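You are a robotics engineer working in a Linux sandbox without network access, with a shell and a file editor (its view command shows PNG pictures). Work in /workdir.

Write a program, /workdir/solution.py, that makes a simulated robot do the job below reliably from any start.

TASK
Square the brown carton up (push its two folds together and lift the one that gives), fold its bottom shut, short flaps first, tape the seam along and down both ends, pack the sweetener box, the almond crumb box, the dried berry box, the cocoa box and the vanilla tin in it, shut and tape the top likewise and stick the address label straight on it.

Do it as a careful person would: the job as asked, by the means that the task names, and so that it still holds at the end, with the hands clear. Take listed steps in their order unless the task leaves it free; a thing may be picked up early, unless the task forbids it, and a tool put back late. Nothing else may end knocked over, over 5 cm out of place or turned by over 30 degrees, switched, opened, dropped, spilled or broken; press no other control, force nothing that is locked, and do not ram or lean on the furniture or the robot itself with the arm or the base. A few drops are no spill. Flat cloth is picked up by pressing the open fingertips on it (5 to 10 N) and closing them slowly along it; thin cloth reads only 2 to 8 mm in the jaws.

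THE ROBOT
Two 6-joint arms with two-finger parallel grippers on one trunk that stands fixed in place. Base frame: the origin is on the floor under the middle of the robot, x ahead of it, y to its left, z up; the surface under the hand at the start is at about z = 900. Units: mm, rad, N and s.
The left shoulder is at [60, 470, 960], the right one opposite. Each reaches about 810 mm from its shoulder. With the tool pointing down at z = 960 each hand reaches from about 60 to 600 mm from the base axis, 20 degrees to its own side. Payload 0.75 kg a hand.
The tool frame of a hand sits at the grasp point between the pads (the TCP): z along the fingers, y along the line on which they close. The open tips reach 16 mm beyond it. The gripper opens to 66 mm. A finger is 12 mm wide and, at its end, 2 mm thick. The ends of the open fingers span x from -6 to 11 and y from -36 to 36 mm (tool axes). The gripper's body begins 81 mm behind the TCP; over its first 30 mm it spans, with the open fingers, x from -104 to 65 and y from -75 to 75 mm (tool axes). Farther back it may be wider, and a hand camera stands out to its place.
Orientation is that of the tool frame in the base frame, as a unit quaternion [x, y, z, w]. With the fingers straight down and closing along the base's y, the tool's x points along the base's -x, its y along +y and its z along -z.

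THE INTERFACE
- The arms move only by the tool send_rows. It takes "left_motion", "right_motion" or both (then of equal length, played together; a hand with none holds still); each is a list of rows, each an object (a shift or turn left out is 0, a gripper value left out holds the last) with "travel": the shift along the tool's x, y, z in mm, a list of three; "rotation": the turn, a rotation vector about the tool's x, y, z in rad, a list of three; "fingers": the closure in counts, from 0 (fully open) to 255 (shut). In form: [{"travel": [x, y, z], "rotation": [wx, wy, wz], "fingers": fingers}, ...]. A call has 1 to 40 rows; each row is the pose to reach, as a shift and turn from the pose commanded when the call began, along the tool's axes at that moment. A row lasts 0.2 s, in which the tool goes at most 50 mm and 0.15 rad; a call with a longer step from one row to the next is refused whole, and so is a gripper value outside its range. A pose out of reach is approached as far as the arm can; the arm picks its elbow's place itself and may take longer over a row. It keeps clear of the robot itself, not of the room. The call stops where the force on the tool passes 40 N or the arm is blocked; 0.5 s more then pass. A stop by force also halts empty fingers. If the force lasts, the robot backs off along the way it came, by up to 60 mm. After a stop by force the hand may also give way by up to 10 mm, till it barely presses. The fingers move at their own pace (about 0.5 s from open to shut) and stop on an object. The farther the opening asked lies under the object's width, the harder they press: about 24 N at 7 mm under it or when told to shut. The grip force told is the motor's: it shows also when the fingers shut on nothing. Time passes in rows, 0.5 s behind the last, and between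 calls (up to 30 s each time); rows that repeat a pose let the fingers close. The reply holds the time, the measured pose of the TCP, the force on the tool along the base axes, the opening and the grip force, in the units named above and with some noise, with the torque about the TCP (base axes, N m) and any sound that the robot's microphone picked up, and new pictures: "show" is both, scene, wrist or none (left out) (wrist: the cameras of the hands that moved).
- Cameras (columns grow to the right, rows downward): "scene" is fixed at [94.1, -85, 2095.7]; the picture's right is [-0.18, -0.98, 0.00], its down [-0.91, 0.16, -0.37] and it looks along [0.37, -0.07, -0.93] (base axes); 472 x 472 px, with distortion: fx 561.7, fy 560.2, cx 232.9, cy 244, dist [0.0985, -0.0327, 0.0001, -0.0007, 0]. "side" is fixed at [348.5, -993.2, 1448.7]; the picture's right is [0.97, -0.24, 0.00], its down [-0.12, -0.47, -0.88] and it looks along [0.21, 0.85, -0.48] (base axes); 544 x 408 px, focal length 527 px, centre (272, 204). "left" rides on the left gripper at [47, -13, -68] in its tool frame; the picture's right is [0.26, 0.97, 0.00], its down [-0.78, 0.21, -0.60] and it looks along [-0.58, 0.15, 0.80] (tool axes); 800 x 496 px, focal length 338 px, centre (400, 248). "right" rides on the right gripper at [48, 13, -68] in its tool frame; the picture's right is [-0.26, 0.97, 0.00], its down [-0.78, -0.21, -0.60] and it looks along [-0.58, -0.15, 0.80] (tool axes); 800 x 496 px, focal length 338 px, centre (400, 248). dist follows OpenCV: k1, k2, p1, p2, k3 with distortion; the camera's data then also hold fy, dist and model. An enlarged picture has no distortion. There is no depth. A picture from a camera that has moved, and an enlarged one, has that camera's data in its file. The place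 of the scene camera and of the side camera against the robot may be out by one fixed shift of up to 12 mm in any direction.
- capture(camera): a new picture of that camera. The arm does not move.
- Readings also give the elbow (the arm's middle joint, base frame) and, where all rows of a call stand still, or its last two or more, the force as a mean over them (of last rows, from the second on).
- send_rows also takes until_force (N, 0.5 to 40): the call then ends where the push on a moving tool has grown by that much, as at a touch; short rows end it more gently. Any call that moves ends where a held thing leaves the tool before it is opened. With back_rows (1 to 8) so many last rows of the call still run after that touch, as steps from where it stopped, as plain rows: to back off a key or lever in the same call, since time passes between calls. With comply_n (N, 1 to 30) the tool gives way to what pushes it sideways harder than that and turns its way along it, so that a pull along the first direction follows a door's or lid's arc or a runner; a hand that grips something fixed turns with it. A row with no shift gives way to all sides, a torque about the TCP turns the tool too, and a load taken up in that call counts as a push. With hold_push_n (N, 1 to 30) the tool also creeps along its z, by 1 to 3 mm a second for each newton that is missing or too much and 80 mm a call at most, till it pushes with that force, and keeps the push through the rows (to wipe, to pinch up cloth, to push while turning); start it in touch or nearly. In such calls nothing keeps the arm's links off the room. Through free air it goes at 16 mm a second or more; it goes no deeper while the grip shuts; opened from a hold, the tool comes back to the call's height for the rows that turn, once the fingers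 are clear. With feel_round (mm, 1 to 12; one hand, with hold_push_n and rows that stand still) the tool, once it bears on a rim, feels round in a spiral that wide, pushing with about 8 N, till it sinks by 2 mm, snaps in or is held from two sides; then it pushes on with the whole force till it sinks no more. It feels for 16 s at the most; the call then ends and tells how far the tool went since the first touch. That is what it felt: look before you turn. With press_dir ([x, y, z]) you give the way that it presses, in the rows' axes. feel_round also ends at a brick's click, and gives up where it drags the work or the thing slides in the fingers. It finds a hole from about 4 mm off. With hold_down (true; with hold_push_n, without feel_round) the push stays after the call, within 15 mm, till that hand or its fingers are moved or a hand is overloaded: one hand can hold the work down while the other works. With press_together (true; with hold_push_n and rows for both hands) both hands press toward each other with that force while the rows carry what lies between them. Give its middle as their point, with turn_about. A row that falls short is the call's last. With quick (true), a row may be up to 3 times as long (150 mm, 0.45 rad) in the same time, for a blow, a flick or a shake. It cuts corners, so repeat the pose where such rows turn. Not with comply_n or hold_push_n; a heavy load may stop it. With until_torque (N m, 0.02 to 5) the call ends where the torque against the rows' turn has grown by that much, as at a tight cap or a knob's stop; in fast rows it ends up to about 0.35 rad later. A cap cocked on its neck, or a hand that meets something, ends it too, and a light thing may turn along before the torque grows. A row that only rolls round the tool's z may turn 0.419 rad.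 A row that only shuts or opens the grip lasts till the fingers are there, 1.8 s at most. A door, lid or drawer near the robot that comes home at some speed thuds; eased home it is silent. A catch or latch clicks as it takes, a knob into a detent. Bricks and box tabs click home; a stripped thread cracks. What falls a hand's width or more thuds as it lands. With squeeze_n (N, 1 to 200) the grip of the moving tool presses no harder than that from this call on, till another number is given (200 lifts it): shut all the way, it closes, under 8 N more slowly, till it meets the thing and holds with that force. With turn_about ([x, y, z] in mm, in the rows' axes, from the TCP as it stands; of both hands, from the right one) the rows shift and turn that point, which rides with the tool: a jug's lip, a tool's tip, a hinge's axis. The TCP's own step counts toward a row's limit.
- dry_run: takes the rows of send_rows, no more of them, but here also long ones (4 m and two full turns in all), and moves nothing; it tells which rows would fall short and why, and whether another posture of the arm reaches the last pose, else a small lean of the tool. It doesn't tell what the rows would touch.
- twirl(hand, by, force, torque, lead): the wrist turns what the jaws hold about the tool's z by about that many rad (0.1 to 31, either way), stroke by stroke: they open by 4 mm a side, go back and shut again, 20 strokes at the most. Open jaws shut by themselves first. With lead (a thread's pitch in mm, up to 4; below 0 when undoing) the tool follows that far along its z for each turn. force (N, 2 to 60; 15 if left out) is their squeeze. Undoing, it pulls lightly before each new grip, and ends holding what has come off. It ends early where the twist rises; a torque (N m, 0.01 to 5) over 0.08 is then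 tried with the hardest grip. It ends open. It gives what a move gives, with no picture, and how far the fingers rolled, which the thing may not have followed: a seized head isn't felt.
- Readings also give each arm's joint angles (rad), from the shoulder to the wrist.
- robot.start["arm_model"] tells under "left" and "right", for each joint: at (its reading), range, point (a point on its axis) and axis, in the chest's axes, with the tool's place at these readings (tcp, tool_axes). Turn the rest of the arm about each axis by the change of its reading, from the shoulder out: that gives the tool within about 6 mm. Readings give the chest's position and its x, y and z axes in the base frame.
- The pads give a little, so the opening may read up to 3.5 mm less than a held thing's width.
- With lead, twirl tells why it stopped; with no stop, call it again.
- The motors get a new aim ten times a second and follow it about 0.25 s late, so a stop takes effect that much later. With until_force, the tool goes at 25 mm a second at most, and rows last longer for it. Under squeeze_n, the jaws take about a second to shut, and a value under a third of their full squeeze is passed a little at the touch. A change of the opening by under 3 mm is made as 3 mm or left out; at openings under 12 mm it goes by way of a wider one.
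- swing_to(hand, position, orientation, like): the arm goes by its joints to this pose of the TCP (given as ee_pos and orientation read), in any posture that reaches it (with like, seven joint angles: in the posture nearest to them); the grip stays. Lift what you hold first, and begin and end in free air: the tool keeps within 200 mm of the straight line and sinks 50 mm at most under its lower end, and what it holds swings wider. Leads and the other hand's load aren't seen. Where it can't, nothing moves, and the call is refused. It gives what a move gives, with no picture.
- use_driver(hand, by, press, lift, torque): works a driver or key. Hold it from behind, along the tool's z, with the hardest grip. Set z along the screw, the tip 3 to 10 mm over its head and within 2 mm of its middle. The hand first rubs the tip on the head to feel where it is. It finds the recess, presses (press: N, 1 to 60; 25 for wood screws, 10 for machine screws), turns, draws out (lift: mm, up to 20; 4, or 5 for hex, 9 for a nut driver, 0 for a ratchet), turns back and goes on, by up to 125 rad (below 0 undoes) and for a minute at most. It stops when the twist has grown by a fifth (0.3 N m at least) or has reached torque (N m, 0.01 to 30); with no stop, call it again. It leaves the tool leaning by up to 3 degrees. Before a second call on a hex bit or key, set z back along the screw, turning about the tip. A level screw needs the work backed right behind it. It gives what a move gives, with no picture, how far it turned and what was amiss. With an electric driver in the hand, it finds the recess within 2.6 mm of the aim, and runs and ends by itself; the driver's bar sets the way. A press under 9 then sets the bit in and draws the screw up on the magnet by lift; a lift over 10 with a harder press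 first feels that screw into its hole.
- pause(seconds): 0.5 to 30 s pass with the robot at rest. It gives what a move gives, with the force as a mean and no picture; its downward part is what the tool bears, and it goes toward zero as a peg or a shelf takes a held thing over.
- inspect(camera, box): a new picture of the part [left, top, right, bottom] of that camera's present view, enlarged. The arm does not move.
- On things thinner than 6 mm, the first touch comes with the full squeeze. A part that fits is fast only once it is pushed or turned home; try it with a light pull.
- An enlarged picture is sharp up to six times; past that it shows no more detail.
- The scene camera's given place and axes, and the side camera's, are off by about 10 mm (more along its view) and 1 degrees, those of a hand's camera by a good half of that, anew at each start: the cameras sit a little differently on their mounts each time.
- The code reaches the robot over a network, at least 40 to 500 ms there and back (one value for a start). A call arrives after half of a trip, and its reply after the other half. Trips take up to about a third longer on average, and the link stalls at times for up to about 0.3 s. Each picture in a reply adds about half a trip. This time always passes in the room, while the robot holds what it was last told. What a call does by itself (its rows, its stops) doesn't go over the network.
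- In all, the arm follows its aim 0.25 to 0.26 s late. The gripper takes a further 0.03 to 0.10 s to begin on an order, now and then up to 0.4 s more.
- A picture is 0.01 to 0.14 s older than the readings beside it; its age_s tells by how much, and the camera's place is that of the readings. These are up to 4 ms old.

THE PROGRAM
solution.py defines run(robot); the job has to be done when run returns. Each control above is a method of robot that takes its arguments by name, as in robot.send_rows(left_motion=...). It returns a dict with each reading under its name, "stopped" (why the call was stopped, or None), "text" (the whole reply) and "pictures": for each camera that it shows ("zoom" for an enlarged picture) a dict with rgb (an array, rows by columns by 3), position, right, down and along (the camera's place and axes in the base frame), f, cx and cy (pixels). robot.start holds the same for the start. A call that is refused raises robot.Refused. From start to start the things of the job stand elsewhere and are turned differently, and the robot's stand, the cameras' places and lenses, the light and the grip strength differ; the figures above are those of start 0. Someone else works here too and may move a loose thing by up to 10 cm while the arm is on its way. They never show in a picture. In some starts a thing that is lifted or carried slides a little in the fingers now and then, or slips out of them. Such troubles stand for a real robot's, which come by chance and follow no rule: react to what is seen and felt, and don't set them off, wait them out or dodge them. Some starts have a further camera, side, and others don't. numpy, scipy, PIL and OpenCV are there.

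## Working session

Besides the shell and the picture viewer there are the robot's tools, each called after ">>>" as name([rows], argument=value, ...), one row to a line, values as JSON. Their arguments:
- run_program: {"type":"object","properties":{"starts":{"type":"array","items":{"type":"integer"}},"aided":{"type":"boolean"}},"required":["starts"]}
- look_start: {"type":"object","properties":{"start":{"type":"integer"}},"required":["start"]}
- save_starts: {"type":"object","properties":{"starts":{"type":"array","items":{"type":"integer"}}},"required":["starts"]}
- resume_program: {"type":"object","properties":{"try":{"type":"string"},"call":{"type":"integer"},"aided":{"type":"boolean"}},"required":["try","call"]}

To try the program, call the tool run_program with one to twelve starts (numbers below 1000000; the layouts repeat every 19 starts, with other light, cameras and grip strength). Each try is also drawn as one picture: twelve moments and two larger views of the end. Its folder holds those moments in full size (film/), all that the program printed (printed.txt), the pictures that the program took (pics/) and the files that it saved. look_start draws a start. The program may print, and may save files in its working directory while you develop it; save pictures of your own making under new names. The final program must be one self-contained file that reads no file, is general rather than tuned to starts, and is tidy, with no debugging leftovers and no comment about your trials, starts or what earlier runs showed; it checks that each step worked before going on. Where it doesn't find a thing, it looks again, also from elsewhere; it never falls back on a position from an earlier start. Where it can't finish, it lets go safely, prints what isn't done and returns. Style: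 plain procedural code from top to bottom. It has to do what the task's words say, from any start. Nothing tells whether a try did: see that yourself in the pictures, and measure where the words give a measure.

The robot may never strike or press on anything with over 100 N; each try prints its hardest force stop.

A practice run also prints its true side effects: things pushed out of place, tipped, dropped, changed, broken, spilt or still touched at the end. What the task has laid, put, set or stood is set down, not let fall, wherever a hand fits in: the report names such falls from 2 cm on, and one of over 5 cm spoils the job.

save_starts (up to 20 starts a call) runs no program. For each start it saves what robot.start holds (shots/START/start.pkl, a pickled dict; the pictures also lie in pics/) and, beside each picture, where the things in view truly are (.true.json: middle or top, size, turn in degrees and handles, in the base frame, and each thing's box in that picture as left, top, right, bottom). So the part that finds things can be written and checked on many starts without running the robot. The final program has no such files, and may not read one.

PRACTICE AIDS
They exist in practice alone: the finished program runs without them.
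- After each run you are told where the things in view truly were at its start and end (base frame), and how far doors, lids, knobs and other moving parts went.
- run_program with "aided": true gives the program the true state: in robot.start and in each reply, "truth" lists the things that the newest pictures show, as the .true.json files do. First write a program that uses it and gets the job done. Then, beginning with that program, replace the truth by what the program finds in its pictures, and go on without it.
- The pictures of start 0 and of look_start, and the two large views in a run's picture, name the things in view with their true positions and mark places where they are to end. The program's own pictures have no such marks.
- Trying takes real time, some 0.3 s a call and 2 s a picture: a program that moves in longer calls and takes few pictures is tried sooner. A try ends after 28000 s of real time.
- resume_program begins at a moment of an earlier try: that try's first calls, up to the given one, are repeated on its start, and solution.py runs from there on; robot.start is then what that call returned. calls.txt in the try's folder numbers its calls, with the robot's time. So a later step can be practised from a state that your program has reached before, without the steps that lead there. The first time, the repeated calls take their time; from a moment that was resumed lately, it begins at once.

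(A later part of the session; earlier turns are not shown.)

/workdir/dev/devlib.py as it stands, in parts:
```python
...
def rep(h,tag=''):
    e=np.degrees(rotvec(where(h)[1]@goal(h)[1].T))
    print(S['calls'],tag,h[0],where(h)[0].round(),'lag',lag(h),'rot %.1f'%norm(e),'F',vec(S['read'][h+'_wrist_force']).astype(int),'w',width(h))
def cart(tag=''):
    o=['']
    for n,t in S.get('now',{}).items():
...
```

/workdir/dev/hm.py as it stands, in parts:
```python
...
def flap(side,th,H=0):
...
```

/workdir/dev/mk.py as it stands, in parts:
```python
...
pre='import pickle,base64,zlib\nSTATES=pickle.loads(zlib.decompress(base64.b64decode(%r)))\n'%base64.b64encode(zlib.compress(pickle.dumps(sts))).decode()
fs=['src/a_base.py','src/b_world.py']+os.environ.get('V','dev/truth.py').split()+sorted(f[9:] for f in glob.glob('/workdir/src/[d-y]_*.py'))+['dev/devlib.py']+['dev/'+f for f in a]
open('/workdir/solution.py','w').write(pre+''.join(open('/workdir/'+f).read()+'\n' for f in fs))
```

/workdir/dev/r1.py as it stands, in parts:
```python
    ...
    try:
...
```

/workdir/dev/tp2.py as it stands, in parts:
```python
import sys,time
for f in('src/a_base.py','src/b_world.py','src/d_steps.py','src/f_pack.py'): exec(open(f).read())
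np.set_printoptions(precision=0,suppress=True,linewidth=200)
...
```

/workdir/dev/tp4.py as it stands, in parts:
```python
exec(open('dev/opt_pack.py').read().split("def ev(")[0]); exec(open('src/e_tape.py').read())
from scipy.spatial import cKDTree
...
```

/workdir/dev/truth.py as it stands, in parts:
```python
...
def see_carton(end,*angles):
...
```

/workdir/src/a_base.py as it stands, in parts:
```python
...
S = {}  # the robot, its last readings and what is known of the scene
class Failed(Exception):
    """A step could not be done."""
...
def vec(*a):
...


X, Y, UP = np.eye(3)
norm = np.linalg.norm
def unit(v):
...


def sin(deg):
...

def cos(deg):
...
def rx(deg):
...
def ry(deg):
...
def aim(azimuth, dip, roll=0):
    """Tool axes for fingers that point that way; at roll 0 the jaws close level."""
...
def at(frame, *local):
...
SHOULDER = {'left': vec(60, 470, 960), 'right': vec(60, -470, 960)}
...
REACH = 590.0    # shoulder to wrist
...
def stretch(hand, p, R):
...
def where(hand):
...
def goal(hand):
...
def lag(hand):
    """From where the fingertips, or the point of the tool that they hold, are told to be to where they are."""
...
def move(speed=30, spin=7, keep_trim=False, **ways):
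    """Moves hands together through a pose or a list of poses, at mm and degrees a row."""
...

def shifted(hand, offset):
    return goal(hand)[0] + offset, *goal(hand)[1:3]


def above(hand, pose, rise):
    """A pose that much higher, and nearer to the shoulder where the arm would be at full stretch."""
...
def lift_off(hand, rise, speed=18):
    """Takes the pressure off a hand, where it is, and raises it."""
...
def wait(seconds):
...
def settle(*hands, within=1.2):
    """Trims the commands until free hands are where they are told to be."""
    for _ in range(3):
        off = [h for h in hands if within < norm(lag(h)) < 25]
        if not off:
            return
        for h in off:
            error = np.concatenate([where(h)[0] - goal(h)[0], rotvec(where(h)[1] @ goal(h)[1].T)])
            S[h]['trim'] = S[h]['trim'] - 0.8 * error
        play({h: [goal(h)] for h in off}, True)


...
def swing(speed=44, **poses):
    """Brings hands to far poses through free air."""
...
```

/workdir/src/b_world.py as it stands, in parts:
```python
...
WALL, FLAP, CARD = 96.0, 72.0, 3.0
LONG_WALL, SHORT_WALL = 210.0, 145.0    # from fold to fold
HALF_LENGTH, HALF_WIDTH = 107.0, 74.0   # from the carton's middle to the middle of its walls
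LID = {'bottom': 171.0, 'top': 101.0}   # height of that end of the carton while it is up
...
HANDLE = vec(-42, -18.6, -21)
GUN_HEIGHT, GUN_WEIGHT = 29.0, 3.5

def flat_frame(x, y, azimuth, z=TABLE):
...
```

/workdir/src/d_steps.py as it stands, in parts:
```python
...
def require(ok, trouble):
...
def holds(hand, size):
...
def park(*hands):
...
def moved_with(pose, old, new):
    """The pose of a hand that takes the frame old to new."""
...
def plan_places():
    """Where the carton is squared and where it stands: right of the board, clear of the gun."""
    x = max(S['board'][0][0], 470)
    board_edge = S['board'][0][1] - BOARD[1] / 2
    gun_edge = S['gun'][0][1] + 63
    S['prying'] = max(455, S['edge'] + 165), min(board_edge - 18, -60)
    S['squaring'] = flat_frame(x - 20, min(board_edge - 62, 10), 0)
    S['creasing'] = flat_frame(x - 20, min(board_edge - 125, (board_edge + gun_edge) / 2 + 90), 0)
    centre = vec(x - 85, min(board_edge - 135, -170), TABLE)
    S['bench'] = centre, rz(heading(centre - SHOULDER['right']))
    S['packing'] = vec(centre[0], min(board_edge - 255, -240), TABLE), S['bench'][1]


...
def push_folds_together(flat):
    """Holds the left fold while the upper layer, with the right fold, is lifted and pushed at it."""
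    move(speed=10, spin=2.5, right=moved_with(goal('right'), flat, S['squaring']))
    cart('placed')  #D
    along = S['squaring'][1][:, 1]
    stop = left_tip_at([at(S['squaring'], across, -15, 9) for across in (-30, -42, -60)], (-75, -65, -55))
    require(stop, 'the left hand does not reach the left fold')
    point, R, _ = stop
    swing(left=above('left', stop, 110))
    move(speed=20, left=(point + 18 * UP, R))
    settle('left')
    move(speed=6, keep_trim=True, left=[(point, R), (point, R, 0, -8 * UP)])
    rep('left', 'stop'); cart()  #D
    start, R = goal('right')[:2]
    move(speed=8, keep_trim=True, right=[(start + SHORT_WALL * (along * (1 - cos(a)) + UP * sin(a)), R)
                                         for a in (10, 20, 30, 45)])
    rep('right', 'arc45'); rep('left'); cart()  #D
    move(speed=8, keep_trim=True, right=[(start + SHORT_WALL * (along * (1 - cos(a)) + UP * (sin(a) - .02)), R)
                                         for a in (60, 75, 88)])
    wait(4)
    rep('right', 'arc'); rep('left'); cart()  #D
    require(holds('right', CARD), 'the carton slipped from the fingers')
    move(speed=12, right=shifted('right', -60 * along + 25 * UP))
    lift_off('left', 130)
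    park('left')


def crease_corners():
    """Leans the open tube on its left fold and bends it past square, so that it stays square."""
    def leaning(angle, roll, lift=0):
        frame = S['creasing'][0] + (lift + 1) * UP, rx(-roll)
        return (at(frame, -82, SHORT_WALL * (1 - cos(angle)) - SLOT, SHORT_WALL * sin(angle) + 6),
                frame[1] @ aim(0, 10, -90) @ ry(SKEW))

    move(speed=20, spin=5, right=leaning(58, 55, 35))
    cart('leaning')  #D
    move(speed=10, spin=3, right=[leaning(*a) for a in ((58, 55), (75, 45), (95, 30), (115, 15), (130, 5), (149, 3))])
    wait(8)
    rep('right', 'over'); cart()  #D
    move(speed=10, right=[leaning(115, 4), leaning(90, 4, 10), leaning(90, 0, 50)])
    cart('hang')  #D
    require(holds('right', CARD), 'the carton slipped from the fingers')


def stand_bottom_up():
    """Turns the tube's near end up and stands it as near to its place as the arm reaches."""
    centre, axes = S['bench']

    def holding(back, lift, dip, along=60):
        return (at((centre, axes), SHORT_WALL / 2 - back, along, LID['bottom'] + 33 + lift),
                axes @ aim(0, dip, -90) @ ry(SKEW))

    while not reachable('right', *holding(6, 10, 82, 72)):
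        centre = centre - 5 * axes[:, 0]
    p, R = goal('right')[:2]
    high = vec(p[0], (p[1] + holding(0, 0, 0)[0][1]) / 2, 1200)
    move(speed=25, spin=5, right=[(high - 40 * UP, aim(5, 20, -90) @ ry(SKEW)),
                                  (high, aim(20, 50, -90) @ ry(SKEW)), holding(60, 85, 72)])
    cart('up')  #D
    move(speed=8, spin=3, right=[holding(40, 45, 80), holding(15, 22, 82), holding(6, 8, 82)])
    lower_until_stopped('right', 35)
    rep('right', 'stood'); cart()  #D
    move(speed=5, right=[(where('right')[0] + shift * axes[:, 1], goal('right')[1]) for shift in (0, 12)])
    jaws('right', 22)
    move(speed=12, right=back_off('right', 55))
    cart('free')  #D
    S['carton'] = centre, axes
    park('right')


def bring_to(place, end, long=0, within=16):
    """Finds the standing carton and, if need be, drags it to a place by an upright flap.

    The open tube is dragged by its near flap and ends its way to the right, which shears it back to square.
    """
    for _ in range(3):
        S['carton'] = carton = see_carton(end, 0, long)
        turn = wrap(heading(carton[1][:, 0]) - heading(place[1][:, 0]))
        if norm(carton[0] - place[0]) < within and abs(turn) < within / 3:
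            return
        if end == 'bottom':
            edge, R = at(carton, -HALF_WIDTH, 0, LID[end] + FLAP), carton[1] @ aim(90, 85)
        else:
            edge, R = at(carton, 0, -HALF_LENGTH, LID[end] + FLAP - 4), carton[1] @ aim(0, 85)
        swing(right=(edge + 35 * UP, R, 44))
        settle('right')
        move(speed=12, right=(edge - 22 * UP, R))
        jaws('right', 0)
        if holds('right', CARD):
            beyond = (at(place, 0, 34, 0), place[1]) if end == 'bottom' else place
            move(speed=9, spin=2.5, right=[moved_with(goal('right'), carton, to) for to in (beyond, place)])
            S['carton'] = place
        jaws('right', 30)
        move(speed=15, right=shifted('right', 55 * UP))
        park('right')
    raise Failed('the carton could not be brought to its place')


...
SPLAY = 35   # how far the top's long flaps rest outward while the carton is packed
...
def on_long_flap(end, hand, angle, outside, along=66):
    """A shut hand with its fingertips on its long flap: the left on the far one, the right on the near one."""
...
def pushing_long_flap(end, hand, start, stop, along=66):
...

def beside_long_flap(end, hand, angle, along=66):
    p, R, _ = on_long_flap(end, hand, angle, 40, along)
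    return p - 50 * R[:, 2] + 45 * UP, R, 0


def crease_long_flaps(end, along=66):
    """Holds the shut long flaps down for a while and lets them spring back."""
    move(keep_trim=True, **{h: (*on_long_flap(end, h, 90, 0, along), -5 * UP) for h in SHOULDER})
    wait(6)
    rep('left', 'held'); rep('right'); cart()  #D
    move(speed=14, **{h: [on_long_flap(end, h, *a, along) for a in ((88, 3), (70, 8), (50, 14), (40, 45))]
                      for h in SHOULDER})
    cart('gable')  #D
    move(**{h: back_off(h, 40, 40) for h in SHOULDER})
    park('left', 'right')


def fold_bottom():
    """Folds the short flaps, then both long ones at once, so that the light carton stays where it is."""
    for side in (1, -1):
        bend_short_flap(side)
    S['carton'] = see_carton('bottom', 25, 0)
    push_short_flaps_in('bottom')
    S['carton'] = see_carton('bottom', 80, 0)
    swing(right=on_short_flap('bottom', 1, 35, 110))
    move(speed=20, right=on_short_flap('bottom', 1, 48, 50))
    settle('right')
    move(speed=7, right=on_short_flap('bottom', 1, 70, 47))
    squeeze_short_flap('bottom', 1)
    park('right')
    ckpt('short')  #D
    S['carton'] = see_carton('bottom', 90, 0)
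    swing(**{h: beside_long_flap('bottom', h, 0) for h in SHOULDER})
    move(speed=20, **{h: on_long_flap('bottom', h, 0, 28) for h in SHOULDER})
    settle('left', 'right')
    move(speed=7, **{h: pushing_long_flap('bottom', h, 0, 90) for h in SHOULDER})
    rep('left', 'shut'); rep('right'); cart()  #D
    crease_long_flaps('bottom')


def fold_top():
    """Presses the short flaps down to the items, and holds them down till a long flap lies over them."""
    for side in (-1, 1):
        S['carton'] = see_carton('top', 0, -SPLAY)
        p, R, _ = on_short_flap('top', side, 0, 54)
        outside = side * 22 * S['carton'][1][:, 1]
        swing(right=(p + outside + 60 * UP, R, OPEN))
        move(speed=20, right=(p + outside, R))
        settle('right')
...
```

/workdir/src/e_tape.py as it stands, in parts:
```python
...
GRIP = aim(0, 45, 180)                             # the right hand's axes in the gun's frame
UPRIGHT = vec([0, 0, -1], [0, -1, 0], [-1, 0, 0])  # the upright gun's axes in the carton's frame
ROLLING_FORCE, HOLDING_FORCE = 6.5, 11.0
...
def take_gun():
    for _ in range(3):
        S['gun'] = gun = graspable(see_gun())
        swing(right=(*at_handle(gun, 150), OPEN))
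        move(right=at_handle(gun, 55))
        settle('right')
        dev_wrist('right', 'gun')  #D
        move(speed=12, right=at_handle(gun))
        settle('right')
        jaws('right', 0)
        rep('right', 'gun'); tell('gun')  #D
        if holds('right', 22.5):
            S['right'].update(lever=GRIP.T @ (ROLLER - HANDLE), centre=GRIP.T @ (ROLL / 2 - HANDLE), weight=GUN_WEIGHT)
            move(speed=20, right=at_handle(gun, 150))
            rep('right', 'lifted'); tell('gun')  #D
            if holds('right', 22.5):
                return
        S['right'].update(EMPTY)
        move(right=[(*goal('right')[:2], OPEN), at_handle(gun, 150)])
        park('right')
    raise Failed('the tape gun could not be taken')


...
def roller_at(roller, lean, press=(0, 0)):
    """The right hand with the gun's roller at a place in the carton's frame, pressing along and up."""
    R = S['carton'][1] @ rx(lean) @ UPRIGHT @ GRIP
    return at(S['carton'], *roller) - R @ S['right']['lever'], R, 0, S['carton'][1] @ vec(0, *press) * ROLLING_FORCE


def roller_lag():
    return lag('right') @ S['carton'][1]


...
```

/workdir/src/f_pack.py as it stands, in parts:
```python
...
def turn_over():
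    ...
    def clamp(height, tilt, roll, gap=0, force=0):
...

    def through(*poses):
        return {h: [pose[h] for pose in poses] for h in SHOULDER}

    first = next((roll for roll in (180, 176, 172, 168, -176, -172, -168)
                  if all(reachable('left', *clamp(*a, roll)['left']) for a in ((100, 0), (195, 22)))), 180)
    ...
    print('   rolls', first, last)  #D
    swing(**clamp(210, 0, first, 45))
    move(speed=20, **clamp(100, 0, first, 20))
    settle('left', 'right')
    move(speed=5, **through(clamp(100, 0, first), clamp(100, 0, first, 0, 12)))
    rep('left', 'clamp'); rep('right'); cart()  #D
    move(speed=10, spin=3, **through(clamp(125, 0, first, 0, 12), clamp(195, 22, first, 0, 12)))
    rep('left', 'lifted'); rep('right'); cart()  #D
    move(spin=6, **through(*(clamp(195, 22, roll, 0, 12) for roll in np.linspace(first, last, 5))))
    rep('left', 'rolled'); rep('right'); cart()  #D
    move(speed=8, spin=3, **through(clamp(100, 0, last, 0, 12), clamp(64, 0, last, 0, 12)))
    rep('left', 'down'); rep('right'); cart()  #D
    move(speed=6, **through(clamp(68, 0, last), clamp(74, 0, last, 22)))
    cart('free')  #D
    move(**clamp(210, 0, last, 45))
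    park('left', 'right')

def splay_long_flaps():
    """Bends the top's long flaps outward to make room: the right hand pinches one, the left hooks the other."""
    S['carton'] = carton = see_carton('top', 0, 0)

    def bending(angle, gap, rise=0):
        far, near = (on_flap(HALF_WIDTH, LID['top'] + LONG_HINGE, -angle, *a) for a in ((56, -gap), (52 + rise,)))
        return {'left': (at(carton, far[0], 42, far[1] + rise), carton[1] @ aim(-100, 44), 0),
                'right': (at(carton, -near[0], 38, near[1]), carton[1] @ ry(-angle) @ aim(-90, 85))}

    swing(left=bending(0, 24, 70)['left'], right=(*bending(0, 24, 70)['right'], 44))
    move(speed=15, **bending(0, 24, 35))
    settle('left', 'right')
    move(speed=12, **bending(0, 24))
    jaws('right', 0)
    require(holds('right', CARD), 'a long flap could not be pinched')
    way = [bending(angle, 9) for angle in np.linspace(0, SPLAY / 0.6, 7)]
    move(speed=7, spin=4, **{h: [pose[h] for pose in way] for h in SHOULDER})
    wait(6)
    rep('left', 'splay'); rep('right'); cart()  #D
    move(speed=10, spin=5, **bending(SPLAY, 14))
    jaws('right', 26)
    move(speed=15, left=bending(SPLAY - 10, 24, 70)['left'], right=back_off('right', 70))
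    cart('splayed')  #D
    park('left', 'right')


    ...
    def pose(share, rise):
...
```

View /workdir/pics/m.png

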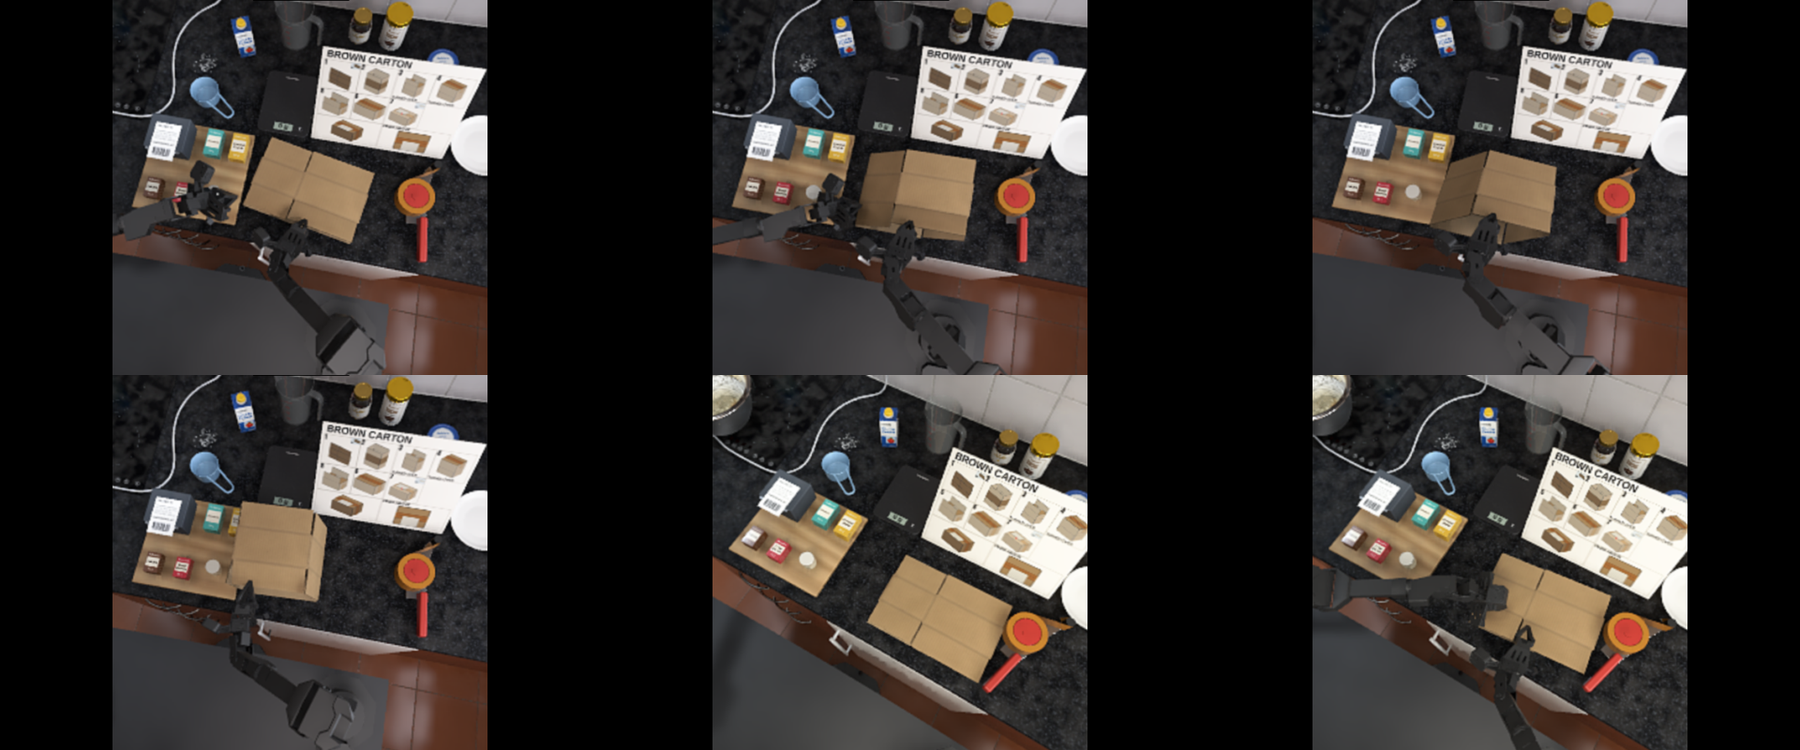

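```bash
cd /workdir; python3 - <<'EOF'
def sub(f,a,b):
    s=open(f).read(); assert s.count(a)>=1,(f,a); open(f,'w').write(s.replace(a,b,1))
def cut(f,a,b,new):
    s=open(f).read(); i=s.index(a); j=s.index(b,i); open(f,'w').write(s[:i]+new+s[j:])
A,B,D,E,F,G=['src/'+x for x in('a_base.py','b_world.py','d_steps.py','e_tape.py','f_pack.py','g_label.py')]
sub(A,"within < norm(lag(h)) < 25]","within < norm(lag(h)) < 25 + norm(S[h]['lever']) / 10]")
cut(D,"    start, R = goal('right')[:2]\n    move(speed=8, keep_trim=True, right=[(start","def crease_corners",'''    start, held = goal('right')[:2]

    def opened(angle, wall):
        outward = along * sin(wall) + UP * cos(wall)
        return {'right': (start + SHORT_WALL * (along * (1 - cos(angle)) + UP * sin(angle)), held),
                'left': (point + 17 * (along * (1 - cos(wall)) + UP * sin(wall)) + 4 * (outward - UP), R, 0,
                         -(8 - wall / 20) * unit(outward + UP))}

    move(speed=8, keep_trim=True, **together(opened(a, 0.85 * a) for a in range(12, 73, 12)))
    wait(6)
    rep('right', 'arc'); rep('left'); cart()  #D
    require(holds('right', CARD), 'the carton slipped from the fingers')
    move(speed=10, keep_trim=True, **together(opened(a, a) for a in (56, 40)))
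    move(speed=12, left=above('left', (where('left')[0] + 12 * along, R, 0), 20),
         right=shifted('right', -35 * along + 15 * UP))
    cart('sprung')  #D
    lift_off('left', 110)
    park('left')


''')
cut(D,"    move(speed=20, spin=5, right=leaning(58, 55, 35))","def stand_bottom_up",'''    for _ in range(3):
        move(speed=20, spin=5, right=leaning(40, 60, 35))
        cart('leaning')  #D
        move(speed=11, spin=3.5, right=[leaning(*a) for a in (
            (40, 60), (55, 60), (75, 55), (95, 40), (115, 22), (130, 8), (149, 3))])
        wait(8)
        rep('right', 'over'); cart()  #D
        bent = lag('right')[2] < 26
        move(speed=12, right=[leaning(115, 4), leaning(90, 4, 10), leaning(90, 0, 50)])
        cart('hang')  #D
        require(holds('right', CARD), 'the carton slipped from the fingers')
        if bent:
            return
    raise Failed('the carton would not bend square')


''')
sub(D,"min(board_edge - 125, (board_edge + gun_edge) / 2 + 90)","max(board_edge - 175, min(board_edge - 110, gun_edge + 270))")
sub(D,'''    """Finds the standing carton and, if need be, drags it to a place by an upright flap.

    The open tube is dragged by its near flap and ends its way to the right, which shears it back to square.
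    """''','''    """Finds the standing carton and, if need be, drags it to a place by an upright flap."""''')
cut(D,"            beyond = (at(place","            S['carton'] = place","            move(speed=9, spin=2.5, right=moved_with(goal('right'), carton, place))\n")
sub(A,"def shifted(hand, offset):",'''def together(steps):
    """Each hand's list of poses, from steps that give a pose for each hand."""
    steps = list(steps)
    return {h: [step[h] for step in steps] for h in steps[0]}


def shifted(hand, offset):''')
cut(D,"    S['carton'] = see_carton('bottom', 90, 0)\n","def fold_top",'''    S['carton'] = carton = see_carton('bottom', 90, 0)

    def backing(gap, rise=0, opening=50):
        return at(carton, -HALF_WIDTH - CARD / 2 - gap, 60, LID['bottom'] - 16 + rise), carton[1] @ aim(0, 40), opening

    swing(left=beside_long_flap('bottom', 'left', 0), right=backing(60, 110))
    move(speed=20, left=on_long_flap('bottom', 'left', 0, 28), right=backing(22))
    settle('left', 'right')
    move(speed=6, right=backing(0))
    move(speed=7, left=pushing_long_flap('bottom', 'left', 0, 90) + [pressing_long_flap('bottom', 'left', 9)])
    rep('left', 'far'); rep('right'); cart()  #D
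    move(speed=20, right=[backing(25), on_long_flap('bottom', 'right', 0, 28)])
    move(speed=7, right=pushing_long_flap('bottom', 'right', 0, 90))
    rep('left', 'shut'); rep('right'); cart()  #D
    crease_long_flaps('bottom')


''')
sub(D,'''"""Folds the short flaps, then both long ones at once, so that the light carton stays where it is."""''','''"""Folds the short flaps, then the long ones, each while the other hand keeps the light carton in place."""''')
sub(D,"def beside_long_flap(",'''def pressing_long_flap(end, hand, newtons, along=66):
    return *on_long_flap(end, hand, 90, 2, along), -newtons * UP


def beside_long_flap(''')
sub(D,"(*on_long_flap(end, h, 90, 0, along), -5 * UP) for h","pressing_long_flap(end, h, 5, along) for h")
sub(B,"GUN_WEIGHT = 29.0, 3.5","GUN_WEIGHT = 29.0, 2.7")
cut(E,"    R = S['carton'][1] @ rx(lean) @ UPRIGHT @ GRIP","def roller_lag",'''    for tilt in np.arange(0, 12, .5):
        R = S['carton'][1] @ ry(-tilt) @ rx(lean) @ UPRIGHT @ GRIP
        p = at(S['carton'], *roller) - R @ S['right']['lever']
        if stretch('right', p, R) < REACH - 3:
            break
    return p, R, 0, S['carton'][1] @ vec(0, *press) * ROLLING_FORCE


''')
s=open(F).read()
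s=s.replace('''    def through(*poses):
        return {h: [pose[h] for pose in poses] for h in SHOULDER}

''','')
import re
s=s.replace("**through(*(clamp(195, 22, roll, 0, 12) for roll in np.linspace(first, last, 5))))","**together(clamp(195, 22, roll, 0, 12) for roll in np.linspace(first, last, 5)))")
s=re.sub(r"\*\*through\((.*)\)\)\n",r"**together([\1]))\n",s)
s=s.replace("""    way = [bending(angle, 9) for angle in np.linspace(0, SPLAY / 0.6, 7)]
    move(speed=7, spin=4, **{h: [pose[h] for pose in way] for h in SHOULDER})""","""    move(speed=7, spin=4, **together(bending(angle, 9) for angle in np.linspace(0, SPLAY / 0.6, 7)))""")
open(F,'w').write(s)
EOF
echo "UNTIL='splayed'" > dev/u.py; python3 dev/mk.py r1.py u.py && python3 dev/dry.py 0 1 6 7 10 15 8
```

```text
0 185 calls 577s ok squeeze_short_/rlean=12 take_gun/rtable=4 splay_long_fla/llean=13
1 172 calls 540s ok lift_off/arms=7 take_gun/rtable=4 splay_long_fla/llean=17
6 180 calls 555s ok take_gun/rtable=4 turn_over/rgun=-6
7 190 calls 589s ok take_gun/rtable=4 splay_long_fla/llean=17
10 174 calls 541s ok take_gun/rtable=4
15 178 calls 554s ok take_gun/rtable=4 splay_long_fla/llean=17
8 25 calls 80s FAIL TypeError('cannot unpack non-iterable NoneType object')
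     <lambda>: steps=[('survey',lambda:(survey(),plan_places())),('pinch',lambda:S.update(flat=pinch_upper_layer())),('open',
     push_folds_together: point, R, _ = stop lift_off/lvanil=10
```

```bash
cd /workdir; python3 - <<'EOF'
def sub(f,a,b):
    s=open(f).read(); assert s.count(a)>=1,(f,a); open(f,'w').write(s.replace(a,b,1))
D='src/d_steps.py'
sub(D,"S['squaring'] = flat_frame(x - 20,","S['squaring'] = flat_frame(x - 35,")
sub(D,"for across in (-30, -42, -60)], (-75, -65, -55))","for across in (-30, -42, -60, -80)], (-75, -65, -55))")
EOF
python3 dev/mk.py r1.py u.py && python3 dev/dry.py 0 1 8 9 7
```

```text
0 185 calls 576s ok squeeze_short_/rlean=12 take_gun/rtable=4 splay_long_fla/llean=13
1 172 calls 540s ok lift_off/arms=7 take_gun/rtable=4 splay_long_fla/llean=17
8 178 calls 555s ok lift_off/lvanil=10 crease_long_fl/llean=8 take_gun/rtable=4 hold_seam/llean=9 hold_far_flap/llean=10 splay_long_fla/llean=22
9 184 calls 571s ok take_gun/rtable=4 splay_long_fla/llean=17
7 190 calls 589s ok take_gun/rtable=4 splay_long_fla/llean=17
```

>>> run_program(starts=[0,1,6,10,15], aided=true)

```text
start 0: the program ran to its end; ended at 452 s after 211 calls; force stops 0; side effects: parcel back is still touched; parcel left bottom is still touched; parcel back bottom is still touched; parcel gun is still touched; parcel does not stay where it was left; picture: runs/064_start0/film.png
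truly, at the start (base frame, mm): brown carton middle [514.0, -238.0, 902.0], turned -83.0 degrees; sweetener box middle [610.0, 70.0, 932.0], turned -90.0 degrees; brown carton inside top [473.0, -243.0, 976.0], turned -83.0 degrees; almond crumb box middle [610.0, -10.0, 932.0], turned -90.0 degrees; dried berry box middle [435.0, 125.0, 931.0], turned -90.0 degrees; cocoa box middle [435.0, 215.0, 931.0], turned -90.0 degrees; vanilla tin middle [450.0, 30.0, 934.0], turned -90.0 degrees; address label middle [571.0, 200.0, 989.0], turned -90.0 degrees; brown carton left bottom flap middle [430.0, -216.0, 908.0], turned to 0.0 degrees (shut 90.0, open 0.0); brown carton front bottom flap middle [430.0, -248.0, 902.0], turned to 0.0 degrees (shut 90.0, open 0.0); brown carton left wall middle [511.0, -206.0, 908.0], turned to 2.0 degrees (shut 90.0, open 0.0); brown carton back bottom flap middle [447.0, -392.0, 911.0], turned to 0.0 degrees (shut 90.0, open 0.0); brown carton left top flap middle [591.0, -197.0, 908.0], turned to 0.0 degrees (shut 90.0, open 0.0); brown carton right bottom flap middle [455.0, -424.0, 904.0], turned to -0.0 degrees (shut 90.0, open 0.0); brown carton front top flap middle [599.0, -228.0, 902.0], turned to 0.0 degrees (shut 90.0, open 0.0); brown carton back wall middle [531.0, -382.0, 911.0], turned to 178.0 degrees (shut 90.0, open 0.0)
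truly, at the end (base frame, mm): brown carton middle [233.0, -278.0, 1001.0], turned -67.0 degrees; sweetener box middle [611.0, 72.0, 932.0], turned -90.0 degrees; brown carton inside top [292.0, -249.0, 1055.0], turned -67.0 degrees; almond crumb box middle [611.0, -9.0, 932.0], turned -90.0 degrees; dried berry box middle [436.0, 126.0, 931.0], turned -90.0 degrees; cocoa box middle [435.0, 216.0, 931.0], turned -90.0 degrees; vanilla tin middle [451.0, 31.0, 934.0], turned -90.0 degrees; address label middle [571.0, 201.0, 989.0], turned -90.0 degrees; brown carton back wall middle [369.0, -225.0, 1027.0], turned to 92.6 degrees (shut 90.0, open 0.0); red tape gun middle [419.0, -307.0, 1171.0], turned -82.0 degrees; brown carton left bottom flap middle [266.0, -183.0, 1034.0], turned to 120.0 degrees (shut 90.0, open 0.0); brown carton back bottom flap middle [344.0, -229.0, 1107.0], turned to 17.2 degrees (shut 90.0, open 0.0); brown carton left wall middle [260.0, -153.0, 1006.0], turned to 87.4 degrees (shut 90.0, open 0.0); brown carton back top flap middle [385.0, -225.0, 944.0], turned to 0.3 degrees (shut 90.0, open 0.0); brown carton left top flap middle [275.0, -154.0, 927.0], turned to 1.4 degrees (shut 90.0, open 0.0); brown carton front bottom flap middle [240.0, -269.0, 1080.0], turned to 40.8 degrees (shut 90.0, open 0.0)
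truly, parts that move: brown carton left bottom flap turns from 90 (shut) to 0 (open) degrees: 0 at the start, -1.4 to 151 on the way, 120 at the end; brown carton front bottom flap turns from 90 (shut) to 0 (open) degrees: 0 at the start, -0.2 to 71.8 on the way, 40.8 at the end; brown carton left wall turns from 90 (shut) to 0 (open) degrees: 2 at the start, 2 to 135 on the way, 87.4 at the end; brown carton back bottom flap turns from 90 (shut) to 0 (open) degrees: 0 at the start, -31.7 to 30.9 on the way, 17.2 at the end; brown carton left top flap turns from 90 (shut) to 0 (open) degrees: 0 at the start, -0.5 to 8.1 on the way, 1.4 at the end; brown carton right bottom flap turns from 90 (shut) to 0 (open) degrees: -0 at the start, -0 to 156.2 on the way, 90.4 at the end; brown carton front top flap turns from 90 (shut) to 0 (open) degrees: 0 at the start, 0 to 2.6 on the way, 1.7 at the end; brown carton back wall turns from 90 (shut) to 0 (open) degrees: 178 at the start, 45 to 178 on the way, 92.6 at the end
  STOP 123 stopped in row 8 (right hand): the held thing left the tool; the commanded pose is now the measured one
  STOP 139 stopped in row 8 (right hand): the held thing left the tool; the commanded pose is now the measured one
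  STOP 169 stopped in row 6 (right hand): the held thing left the tool; the commanded pose is now the measured one
FAILED taped the tape gun slipped

start 1: the program ran to its end; ended at 383 s after 177 calls; force stops 0; side effects: parcel back bottom is still touched; parcel gun is still touched; parcel front bottom is still touched; parcel does not stay where it was left; picture: runs/064_start1/film.png
truly, at the start (base frame, mm): brown carton middle [464.0, -244.0, 902.0], turned -109.0 degrees; sweetener box middle [560.0, 20.0, 932.0], turned -90.0 degrees; brown carton inside top [424.0, -230.0, 976.0], turned -109.0 degrees; almond crumb box middle [560.0, -60.0, 932.0], turned -90.0 degrees; dried berry box middle [385.0, 75.0, 931.0], turned -90.0 degrees; cocoa box middle [385.0, 165.0, 931.0], turned -90.0 degrees; vanilla tin middle [400.0, -20.0, 934.0], turned -90.0 degrees; address label middle [521.0, 150.0, 989.0], turned -90.0 degrees; brown carton left bottom flap middle [398.0, -187.0, 908.0], turned to 0.0 degrees (shut 90.0, open 0.0); brown carton front bottom flap middle [383.0, -216.0, 902.0], turned to 0.0 degrees (shut 90.0, open 0.0); brown carton left wall middle [474.0, -213.0, 908.0], turned to 2.0 degrees (shut 90.0, open 0.0); brown carton back bottom flap middle [336.0, -353.0, 911.0], turned to 0.0 degrees (shut 90.0, open 0.0); brown carton right bottom flap middle [329.0, -385.0, 904.0], turned to -0.0 degrees (shut 90.0, open 0.0); brown carton back wall middle [416.0, -381.0, 911.0], turned to 178.0 degrees (shut 90.0, open 0.0); beater middle [656.0, 659.0, 1045.0], turned 1.0 degrees; back left ring key middle [644.0, 459.0, 903.0], slid to -0.0 (shut 0.0, open 2.0)
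truly, at the end (base frame, mm): brown carton middle [317.0, -223.0, 1031.0], turned -75.0 degrees; sweetener box middle [560.0, 20.0, 932.0], turned -90.0 degrees; brown carton inside top [387.0, -200.0, 1073.0], turned -75.0 degrees; almond crumb box middle [560.0, -60.0, 932.0], turned -90.0 degrees; dried berry box middle [385.0, 75.0, 931.0], turned -90.0 degrees; cocoa box middle [385.0, 165.0, 931.0], turned -90.0 degrees; vanilla tin middle [406.0, -8.0, 934.0], turned -89.0 degrees; address label middle [521.0, 150.0, 989.0], turned -90.0 degrees; brown carton left bottom flap middle [370.0, -131.0, 1068.0], turned to 90.1 degrees (shut 90.0, open 0.0); brown carton back bottom flap middle [423.0, -187.0, 1079.0], turned to 90.3 degrees (shut 90.0, open 0.0); brown carton left wall middle [362.0, -100.0, 1020.0], turned to 91.2 degrees (shut 90.0, open 0.0); red tape gun middle [419.0, -267.0, 1213.0], turned -76.0 degrees; brown carton front bottom flap middle [315.0, -215.0, 1116.0], turned to 1.2 degrees (shut 90.0, open 0.0); brown carton back wall middle [460.0, -183.0, 1031.0], turned to 88.8 degrees (shut 90.0, open 0.0); brown carton right bottom flap middle [404.0, -266.0, 1082.0], turned to 90.1 degrees (shut 90.0, open 0.0); brown carton left top flap middle [365.0, -111.0, 940.0], turned to 4.4 degrees (shut 90.0, open 0.0)
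truly, parts that move: brown carton left bottom flap turns from 90 (shut) to 0 (open) degrees: 0 at the start, 0 to 149.2 on the way, 90.1 at the end; brown carton front bottom flap turns from 90 (shut) to 0 (open) degrees: 0 at the start, -1.5 to 2.3 on the way, 1.2 at the end; brown carton left wall turns from 90 (shut) to 0 (open) degrees: 2 at the start, 2 to 135 on the way, 91.2 at the end; brown carton back bottom flap turns from 90 (shut) to 0 (open) degrees: 0 at the start, -30.4 to 90.4 on the way, 90.3 at the end; brown carton right bottom flap turns from 90 (shut) to 0 (open) degrees: -0 at the start, -1.4 to 150.3 on the way, 90.1 at the end; brown carton back wall turns from 90 (shut) to 0 (open) degrees: 178 at the start, 45 to 178 on the way, 88.8 at the end; back left ring key slides from 0 (shut) to 2 (open) mm: -0 at the start, -0 to -0 on the way, -0 at the end; brown carton back top flap turns from 90 (shut) to 0 (open) degrees: 0 at the start, 0 to 4.5 on the way, 0.9 at the end
  STOP 101 stopped in row 8 (right hand): the held thing left the tool; the commanded pose is now the measured one
FAILED taped the tape gun slipped

start 6: the program ran to its end; ended at 294 s after 129 calls; force stops 4, the hardest at 40 N; side effects: parcel left bottom is still touched; parcel right bottom is still touched; picture: runs/064_start6/film.png
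truly, at the start (base frame, mm): brown carton middle [412.0, -75.0, 902.0], turned -95.0 degrees; sweetener box middle [560.0, 220.0, 932.0], turned -90.0 degrees; brown carton inside top [370.0, -71.0, 976.0], turned -95.0 degrees; almond crumb box middle [560.0, 140.0, 932.0], turned -90.0 degrees; dried berry box middle [385.0, 275.0, 931.0], turned -90.0 degrees; cocoa box middle [385.0, 365.0, 931.0], turned -90.0 degrees; vanilla tin middle [400.0, 180.0, 934.0], turned -90.0 degrees; address label middle [521.0, 350.0, 989.0], turned -90.0 degrees; pastry board middle [470.0, 265.0, 907.0], turned -90.0 degrees; red tape gun middle [467.0, -423.0, 929.0], turned 0.0 degrees; brown carton left bottom flap middle [334.0, -35.0, 908.0], turned to 0.0 degrees (shut 90.0, open 0.0); label feeder middle [547.0, 350.0, 951.0], turned -90.0 degrees; brown carton right bottom flap middle [316.0, -245.0, 904.0], turned to -0.0 degrees (shut 90.0, open 0.0); brown carton right wall middle [397.0, -252.0, 904.0], turned to 2.0 degrees (shut 90.0, open 0.0); brown carton back bottom flap middle [315.0, -212.0, 911.0], turned to 0.0 degrees (shut 90.0, open 0.0); brown carton left wall middle [415.0, -43.0, 908.0], turned to 2.0 degrees (shut 90.0, open 0.0)
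truly, at the end (base frame, mm): brown carton middle [324.0, -208.0, 1021.0], turned -45.0 degrees; sweetener box middle [560.0, 220.0, 932.0], turned -90.0 degrees; brown carton inside top [377.0, -156.0, 1064.0], turned -45.0 degrees; almond crumb box middle [560.0, 140.0, 932.0], turned -90.0 degrees; dried berry box middle [385.0, 275.0, 931.0], turned -90.0 degrees; cocoa box middle [385.0, 365.0, 931.0], turned -90.0 degrees; vanilla tin middle [400.0, 180.0, 934.0], turned -90.0 degrees; address label middle [521.0, 350.0, 989.0], turned -90.0 degrees; brown carton right bottom flap middle [446.0, -227.0, 1103.0], turned to 2.8 degrees (shut 90.0, open 0.0); brown carton back bottom flap middle [418.0, -98.0, 1106.0], turned to 5.6 degrees (shut 90.0, open 0.0); brown carton left bottom flap middle [298.0, -76.0, 1103.0], turned to 1.8 degrees (shut 90.0, open 0.0); brown carton front bottom flap middle [324.0, -208.0, 1107.0], turned to -0.3 degrees (shut 90.0, open 0.0); brown carton left wall middle [297.0, -76.0, 1021.0], turned to 95.1 degrees (shut 90.0, open 0.0); brown carton back wall middle [420.0, -95.0, 1021.0], turned to 84.9 degrees (shut 90.0, open 0.0); brown carton right wall middle [447.0, -228.0, 1021.0], turned to 95.1 degrees (shut 90.0, open 0.0); brown carton left top flap middle [297.0, -75.0, 940.0], turned to -1.0 degrees (shut 90.0, open 0.0)
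truly, parts that move: brown carton left bottom flap turns from 90 (shut) to 0 (open) degrees: 0 at the start, -4.3 to 2.8 on the way, 1.8 at the end; brown carton right bottom flap turns from 90 (shut) to 0 (open) degrees: -0 at the start, -0.1 to 3 on the way, 2.8 at the end; brown carton right wall turns from 90 (shut) to 0 (open) degrees: 2 at the start, 2 to 97.6 on the way, 95.1 at the end; brown carton back bottom flap turns from 90 (shut) to 0 (open) degrees: 0 at the start, -27.2 to 19.8 on the way, 5.6 at the end; brown carton left wall turns from 90 (shut) to 0 (open) degrees: 2 at the start, 2 to 135 on the way, 95.1 at the end; brown carton back wall turns from 90 (shut) to 0 (open) degrees: 178 at the start, 45 to 178 on the way, 84.9 at the end; brown carton back top flap turns from 90 (shut) to 0 (open) degrees: 0 at the start, -0.3 to 5 on the way, 0.5 at the end; brown carton right top flap turns from 90 (shut) to 0 (open) degrees: -0 at the start, -0 to 1.1 on the way, 1 at the end
  STOP 126 stopped in row 3 (right hand): the force on the tool passed its limit at 40 N (the readings are from after the stop); the commanded pose is now the measured one
  STOP 127 stopped in row 18 (right hand): the force on the tool passed its limit at 40 N (the readings are from after the stop); the commanded pose is now the measured one
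  STOP 128 stopped in row 6 (right hand): the force on the tool passed its limit at 40 N (the readings are from after the stop); the commanded pose is now the measured one
  STOP 129 stopped in row 7 (right hand): the force on the tool passed its limit at 40 N (the readings are from after the stop); the commanded pose is now the measured one
FAILED long the arm was stopped

start 10: the program ran to its end; ended at 404 s after 198 calls; force stops 0; side effects: parcel left bottom is still touched; parcel back bottom is still touched; parcel gun is still touched; picture: runs/064_start10/film.png
truly, at the start (base frame, mm): brown carton middle [417.0, -149.0, 902.0], turned -79.0 degrees; sweetener box middle [560.0, 120.0, 932.0], turned -90.0 degrees; brown carton inside top [376.0, -157.0, 976.0], turned -79.0 degrees; almond crumb box middle [560.0, 40.0, 932.0], turned -90.0 degrees; dried berry box middle [385.0, 175.0, 931.0], turned -90.0 degrees; cocoa box middle [385.0, 265.0, 931.0], turned -90.0 degrees; vanilla tin middle [400.0, 80.0, 934.0], turned -90.0 degrees; address label middle [521.0, 250.0, 989.0], turned -90.0 degrees; brown carton left bottom flap middle [331.0, -132.0, 908.0], turned to 0.0 degrees (shut 90.0, open 0.0); brown carton front bottom flap middle [334.0, -165.0, 902.0], turned to 0.0 degrees (shut 90.0, open 0.0); brown carton left wall middle [411.0, -117.0, 908.0], turned to 2.0 degrees (shut 90.0, open 0.0); pastry board middle [470.0, 165.0, 907.0], turned -90.0 degrees; label feeder middle [547.0, 250.0, 951.0], turned -90.0 degrees; brown carton left top flap middle [491.0, -101.0, 908.0], turned to 0.0 degrees (shut 90.0, open 0.0); brown carton back bottom flap middle [362.0, -307.0, 911.0], turned to 0.0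 degrees (shut 90.0, open 0.0); brown carton front top flap middle [501.0, -132.0, 902.0], turned to 0.0 degrees (shut 90.0, open 0.0)
truly, at the end (base frame, mm): brown carton middle [266.0, -309.0, 1021.0], turned -37.0 degrees; sweetener box middle [560.0, 120.0, 932.0], turned -90.0 degrees; brown carton inside top [303.0, -249.0, 1068.0], turned -37.0 degrees; almond crumb box middle [560.0, 40.0, 932.0], turned -90.0 degrees; dried berry box middle [385.0, 175.0, 931.0], turned -90.0 degrees; cocoa box middle [385.0, 265.0, 931.0], turned -90.0 degrees; vanilla tin middle [400.0, 80.0, 934.0], turned -90.0 degrees; address label middle [521.0, 250.0, 989.0], turned -90.0 degrees; brown carton left bottom flap middle [248.0, -208.0, 1043.0], turned to 118.7 degrees (shut 90.0, open 0.0); brown carton back wall middle [359.0, -194.0, 1034.0], turned to 92.7 degrees (shut 90.0, open 0.0); red tape gun middle [439.0, -308.0, 1178.0], turned -29.0 degrees; brown carton back bottom flap middle [341.0, -198.0, 1116.0], turned to 11.7 degrees (shut 90.0, open 0.0); brown carton left wall middle [228.0, -188.0, 1012.0], turned to 87.3 degrees (shut 90.0, open 0.0); brown carton back top flap middle [374.0, -194.0, 950.0], turned to -3.7 degrees (shut 90.0, open 0.0); brown carton front bottom flap middle [267.0, -289.0, 1099.0], turned to 38.4 degrees (shut 90.0, open 0.0); brown carton left top flap middle [242.0, -190.0, 932.0], turned to 1.4 degrees (shut 90.0, open 0.0)
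truly, parts that move: brown carton left bottom flap turns from 90 (shut) to 0 (open) degrees: 0 at the start, 0 to 148 on the way, 118.7 at the end; brown carton front bottom flap turns from 90 (shut) to 0 (open) degrees: 0 at the start, -1.9 to 68.5 on the way, 38.4 at the end; brown carton left wall turns from 90 (shut) to 0 (open) degrees: 2 at the start, 2 to 135 on the way, 87.3 at the end; brown carton left top flap turns from 90 (shut) to 0 (open) degrees: 0 at the start, -0.3 to 1.4 on the way, 1.4 at the end; brown carton back bottom flap turns from 90 (shut) to 0 (open) degrees: 0 at the start, -33.7 to 29.1 on the way, 11.7 at the end; brown carton front top flap turns from 90 (shut) to 0 (open) degrees: 0 at the start, 0 to 1.9 on the way, 1.2 at the end; brown carton right bottom flap turns from 90 (shut) to 0 (open) degrees: -0 at the start, -1.4 to 150.3 on the way, 90.6 at the end; brown carton right wall turns from 90 (shut) to 0 (open) degrees: 2 at the start, 2 to 88.5 on the way, 87.3 at the end
  STOP 116 stopped in row 8 (right hand): the held thing left the tool; the commanded pose is now the measured one
  STOP 132 stopped in row 8 (right hand): the held thing left the tool; the commanded pose is now the measured one
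FAILED taped the tape gun slipped

start 15: the program ran to its end; ended at 411 s after 187 calls; force stops 0; side effects: parcel left is still touched; parcel left bottom is still touched; parcel back bottom is still touched; parcel gun is still touched; parcel front bottom is still touched; picture: runs/064_start15/film.png
truly, at the start (base frame, mm): brown carton middle [474.0, -295.0, 902.0], turned -90.0 degrees; sweetener box middle [560.0, 20.0, 932.0], turned -90.0 degrees; brown carton inside top [432.0, -295.0, 976.0], turned -90.0 degrees; almond crumb box middle [560.0, -60.0, 932.0], turned -90.0 degrees; dried berry box middle [385.0, 75.0, 931.0], turned -90.0 degrees; cocoa box middle [385.0, 165.0, 931.0], turned -90.0 degrees; vanilla tin middle [400.0, -20.0, 934.0], turned -90.0 degrees; address label middle [521.0, 150.0, 989.0], turned -90.0 degrees; brown carton left bottom flap middle [393.0, -262.0, 908.0], turned to 0.0 degrees (shut 90.0, open 0.0); beater middle [656.0, 659.0, 1045.0], turned 1.0 degrees; brown carton front bottom flap middle [389.0, -295.0, 902.0], turned to 0.0 degrees (shut 90.0, open 0.0); brown carton left wall middle [474.0, -262.0, 908.0], turned to 2.0 degrees (shut 90.0, open 0.0); brown carton back bottom flap middle [389.0, -440.0, 911.0], turned to 0.0 degrees (shut 90.0, open 0.0); brown carton right bottom flap middle [393.0, -473.0, 904.0], turned to -0.0 degrees (shut 90.0, open 0.0); brown carton left top flap middle [556.0, -262.0, 908.0], turned to 0.0 degrees (shut 90.0, open 0.0); steel mixing bowl middle [723.0, 554.0, 973.0], turned -90.0 degrees
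truly, at the end (base frame, mm): brown carton middle [280.0, -266.0, 1021.0], turned -58.0 degrees; sweetener box middle [561.0, 22.0, 932.0], turned -90.0 degrees; brown carton inside top [343.0, -226.0, 1064.0], turned -58.0 degrees; almond crumb box middle [562.0, -58.0, 932.0], turned -90.0 degrees; dried berry box middle [386.0, 76.0, 931.0], turned -90.0 degrees; cocoa box middle [385.0, 166.0, 931.0], turned -90.0 degrees; vanilla tin middle [405.0, -12.0, 934.0], turned -90.0 degrees; address label middle [521.0, 152.0, 989.0], turned -90.0 degrees; brown carton back bottom flap middle [377.0, -209.0, 1069.0], turned to 90.4 degrees (shut 90.0, open 0.0); brown carton left bottom flap middle [306.0, -169.0, 1065.0], turned to 90.8 degrees (shut 90.0, open 0.0); brown carton front bottom flap middle [311.0, -246.0, 1075.0], turned to 81.1 degrees (shut 90.0, open 0.0); brown carton back wall middle [408.0, -189.0, 1022.0], turned to 91.7 degrees (shut 90.0, open 0.0); red tape gun middle [394.0, -271.0, 1185.0], turned -68.0 degrees; brown carton right bottom flap middle [382.0, -286.0, 1064.0], turned to 92.0 degrees (shut 90.0, open 0.0); brown carton left wall middle [287.0, -137.0, 1021.0], turned to 88.3 degrees (shut 90.0, open 0.0); brown carton right wall middle [401.0, -318.0, 1022.0], turned to 88.3 degrees (shut 90.0, open 0.0)
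truly, parts that move: brown carton left bottom flap turns from 90 (shut) to 0 (open) degrees: 0 at the start, -2.8 to 150.6 on the way, 90.8 at the end; brown carton front bottom flap turns from 90 (shut) to 0 (open) degrees: 0 at the start, -0.2 to 90.4 on the way, 81.1 at the end; brown carton left wall turns from 90 (shut) to 0 (open) degrees: 2 at the start, 2 to 135 on the way, 88.3 at the end; brown carton back bottom flap turns from 90 (shut) to 0 (open) degrees: 0 at the start, -28.8 to 90.4 on the way, 90.4 at the end; brown carton right bottom flap turns from 90 (shut) to 0 (open) degrees: -0 at the start, -0.1 to 154 on the way, 92 at the end; brown carton left top flap turns from 90 (shut) to 0 (open) degrees: 0 at the start, -1 to 0 on the way, -0.8 at the end; brown carton right wall turns from 90 (shut) to 0 (open) degrees: 2 at the start, 2 to 90.9 on the way, 88.3 at the end; brown carton back wall turns from 90 (shut) to 0 (open) degrees: 178 at the start, 45 to 178 on the way, 91.7 at the end
  STOP 112 stopped in row 8 (right hand): the held thing left the tool; the commanded pose is now the measured one
FAILED taped the tape did not stick
```

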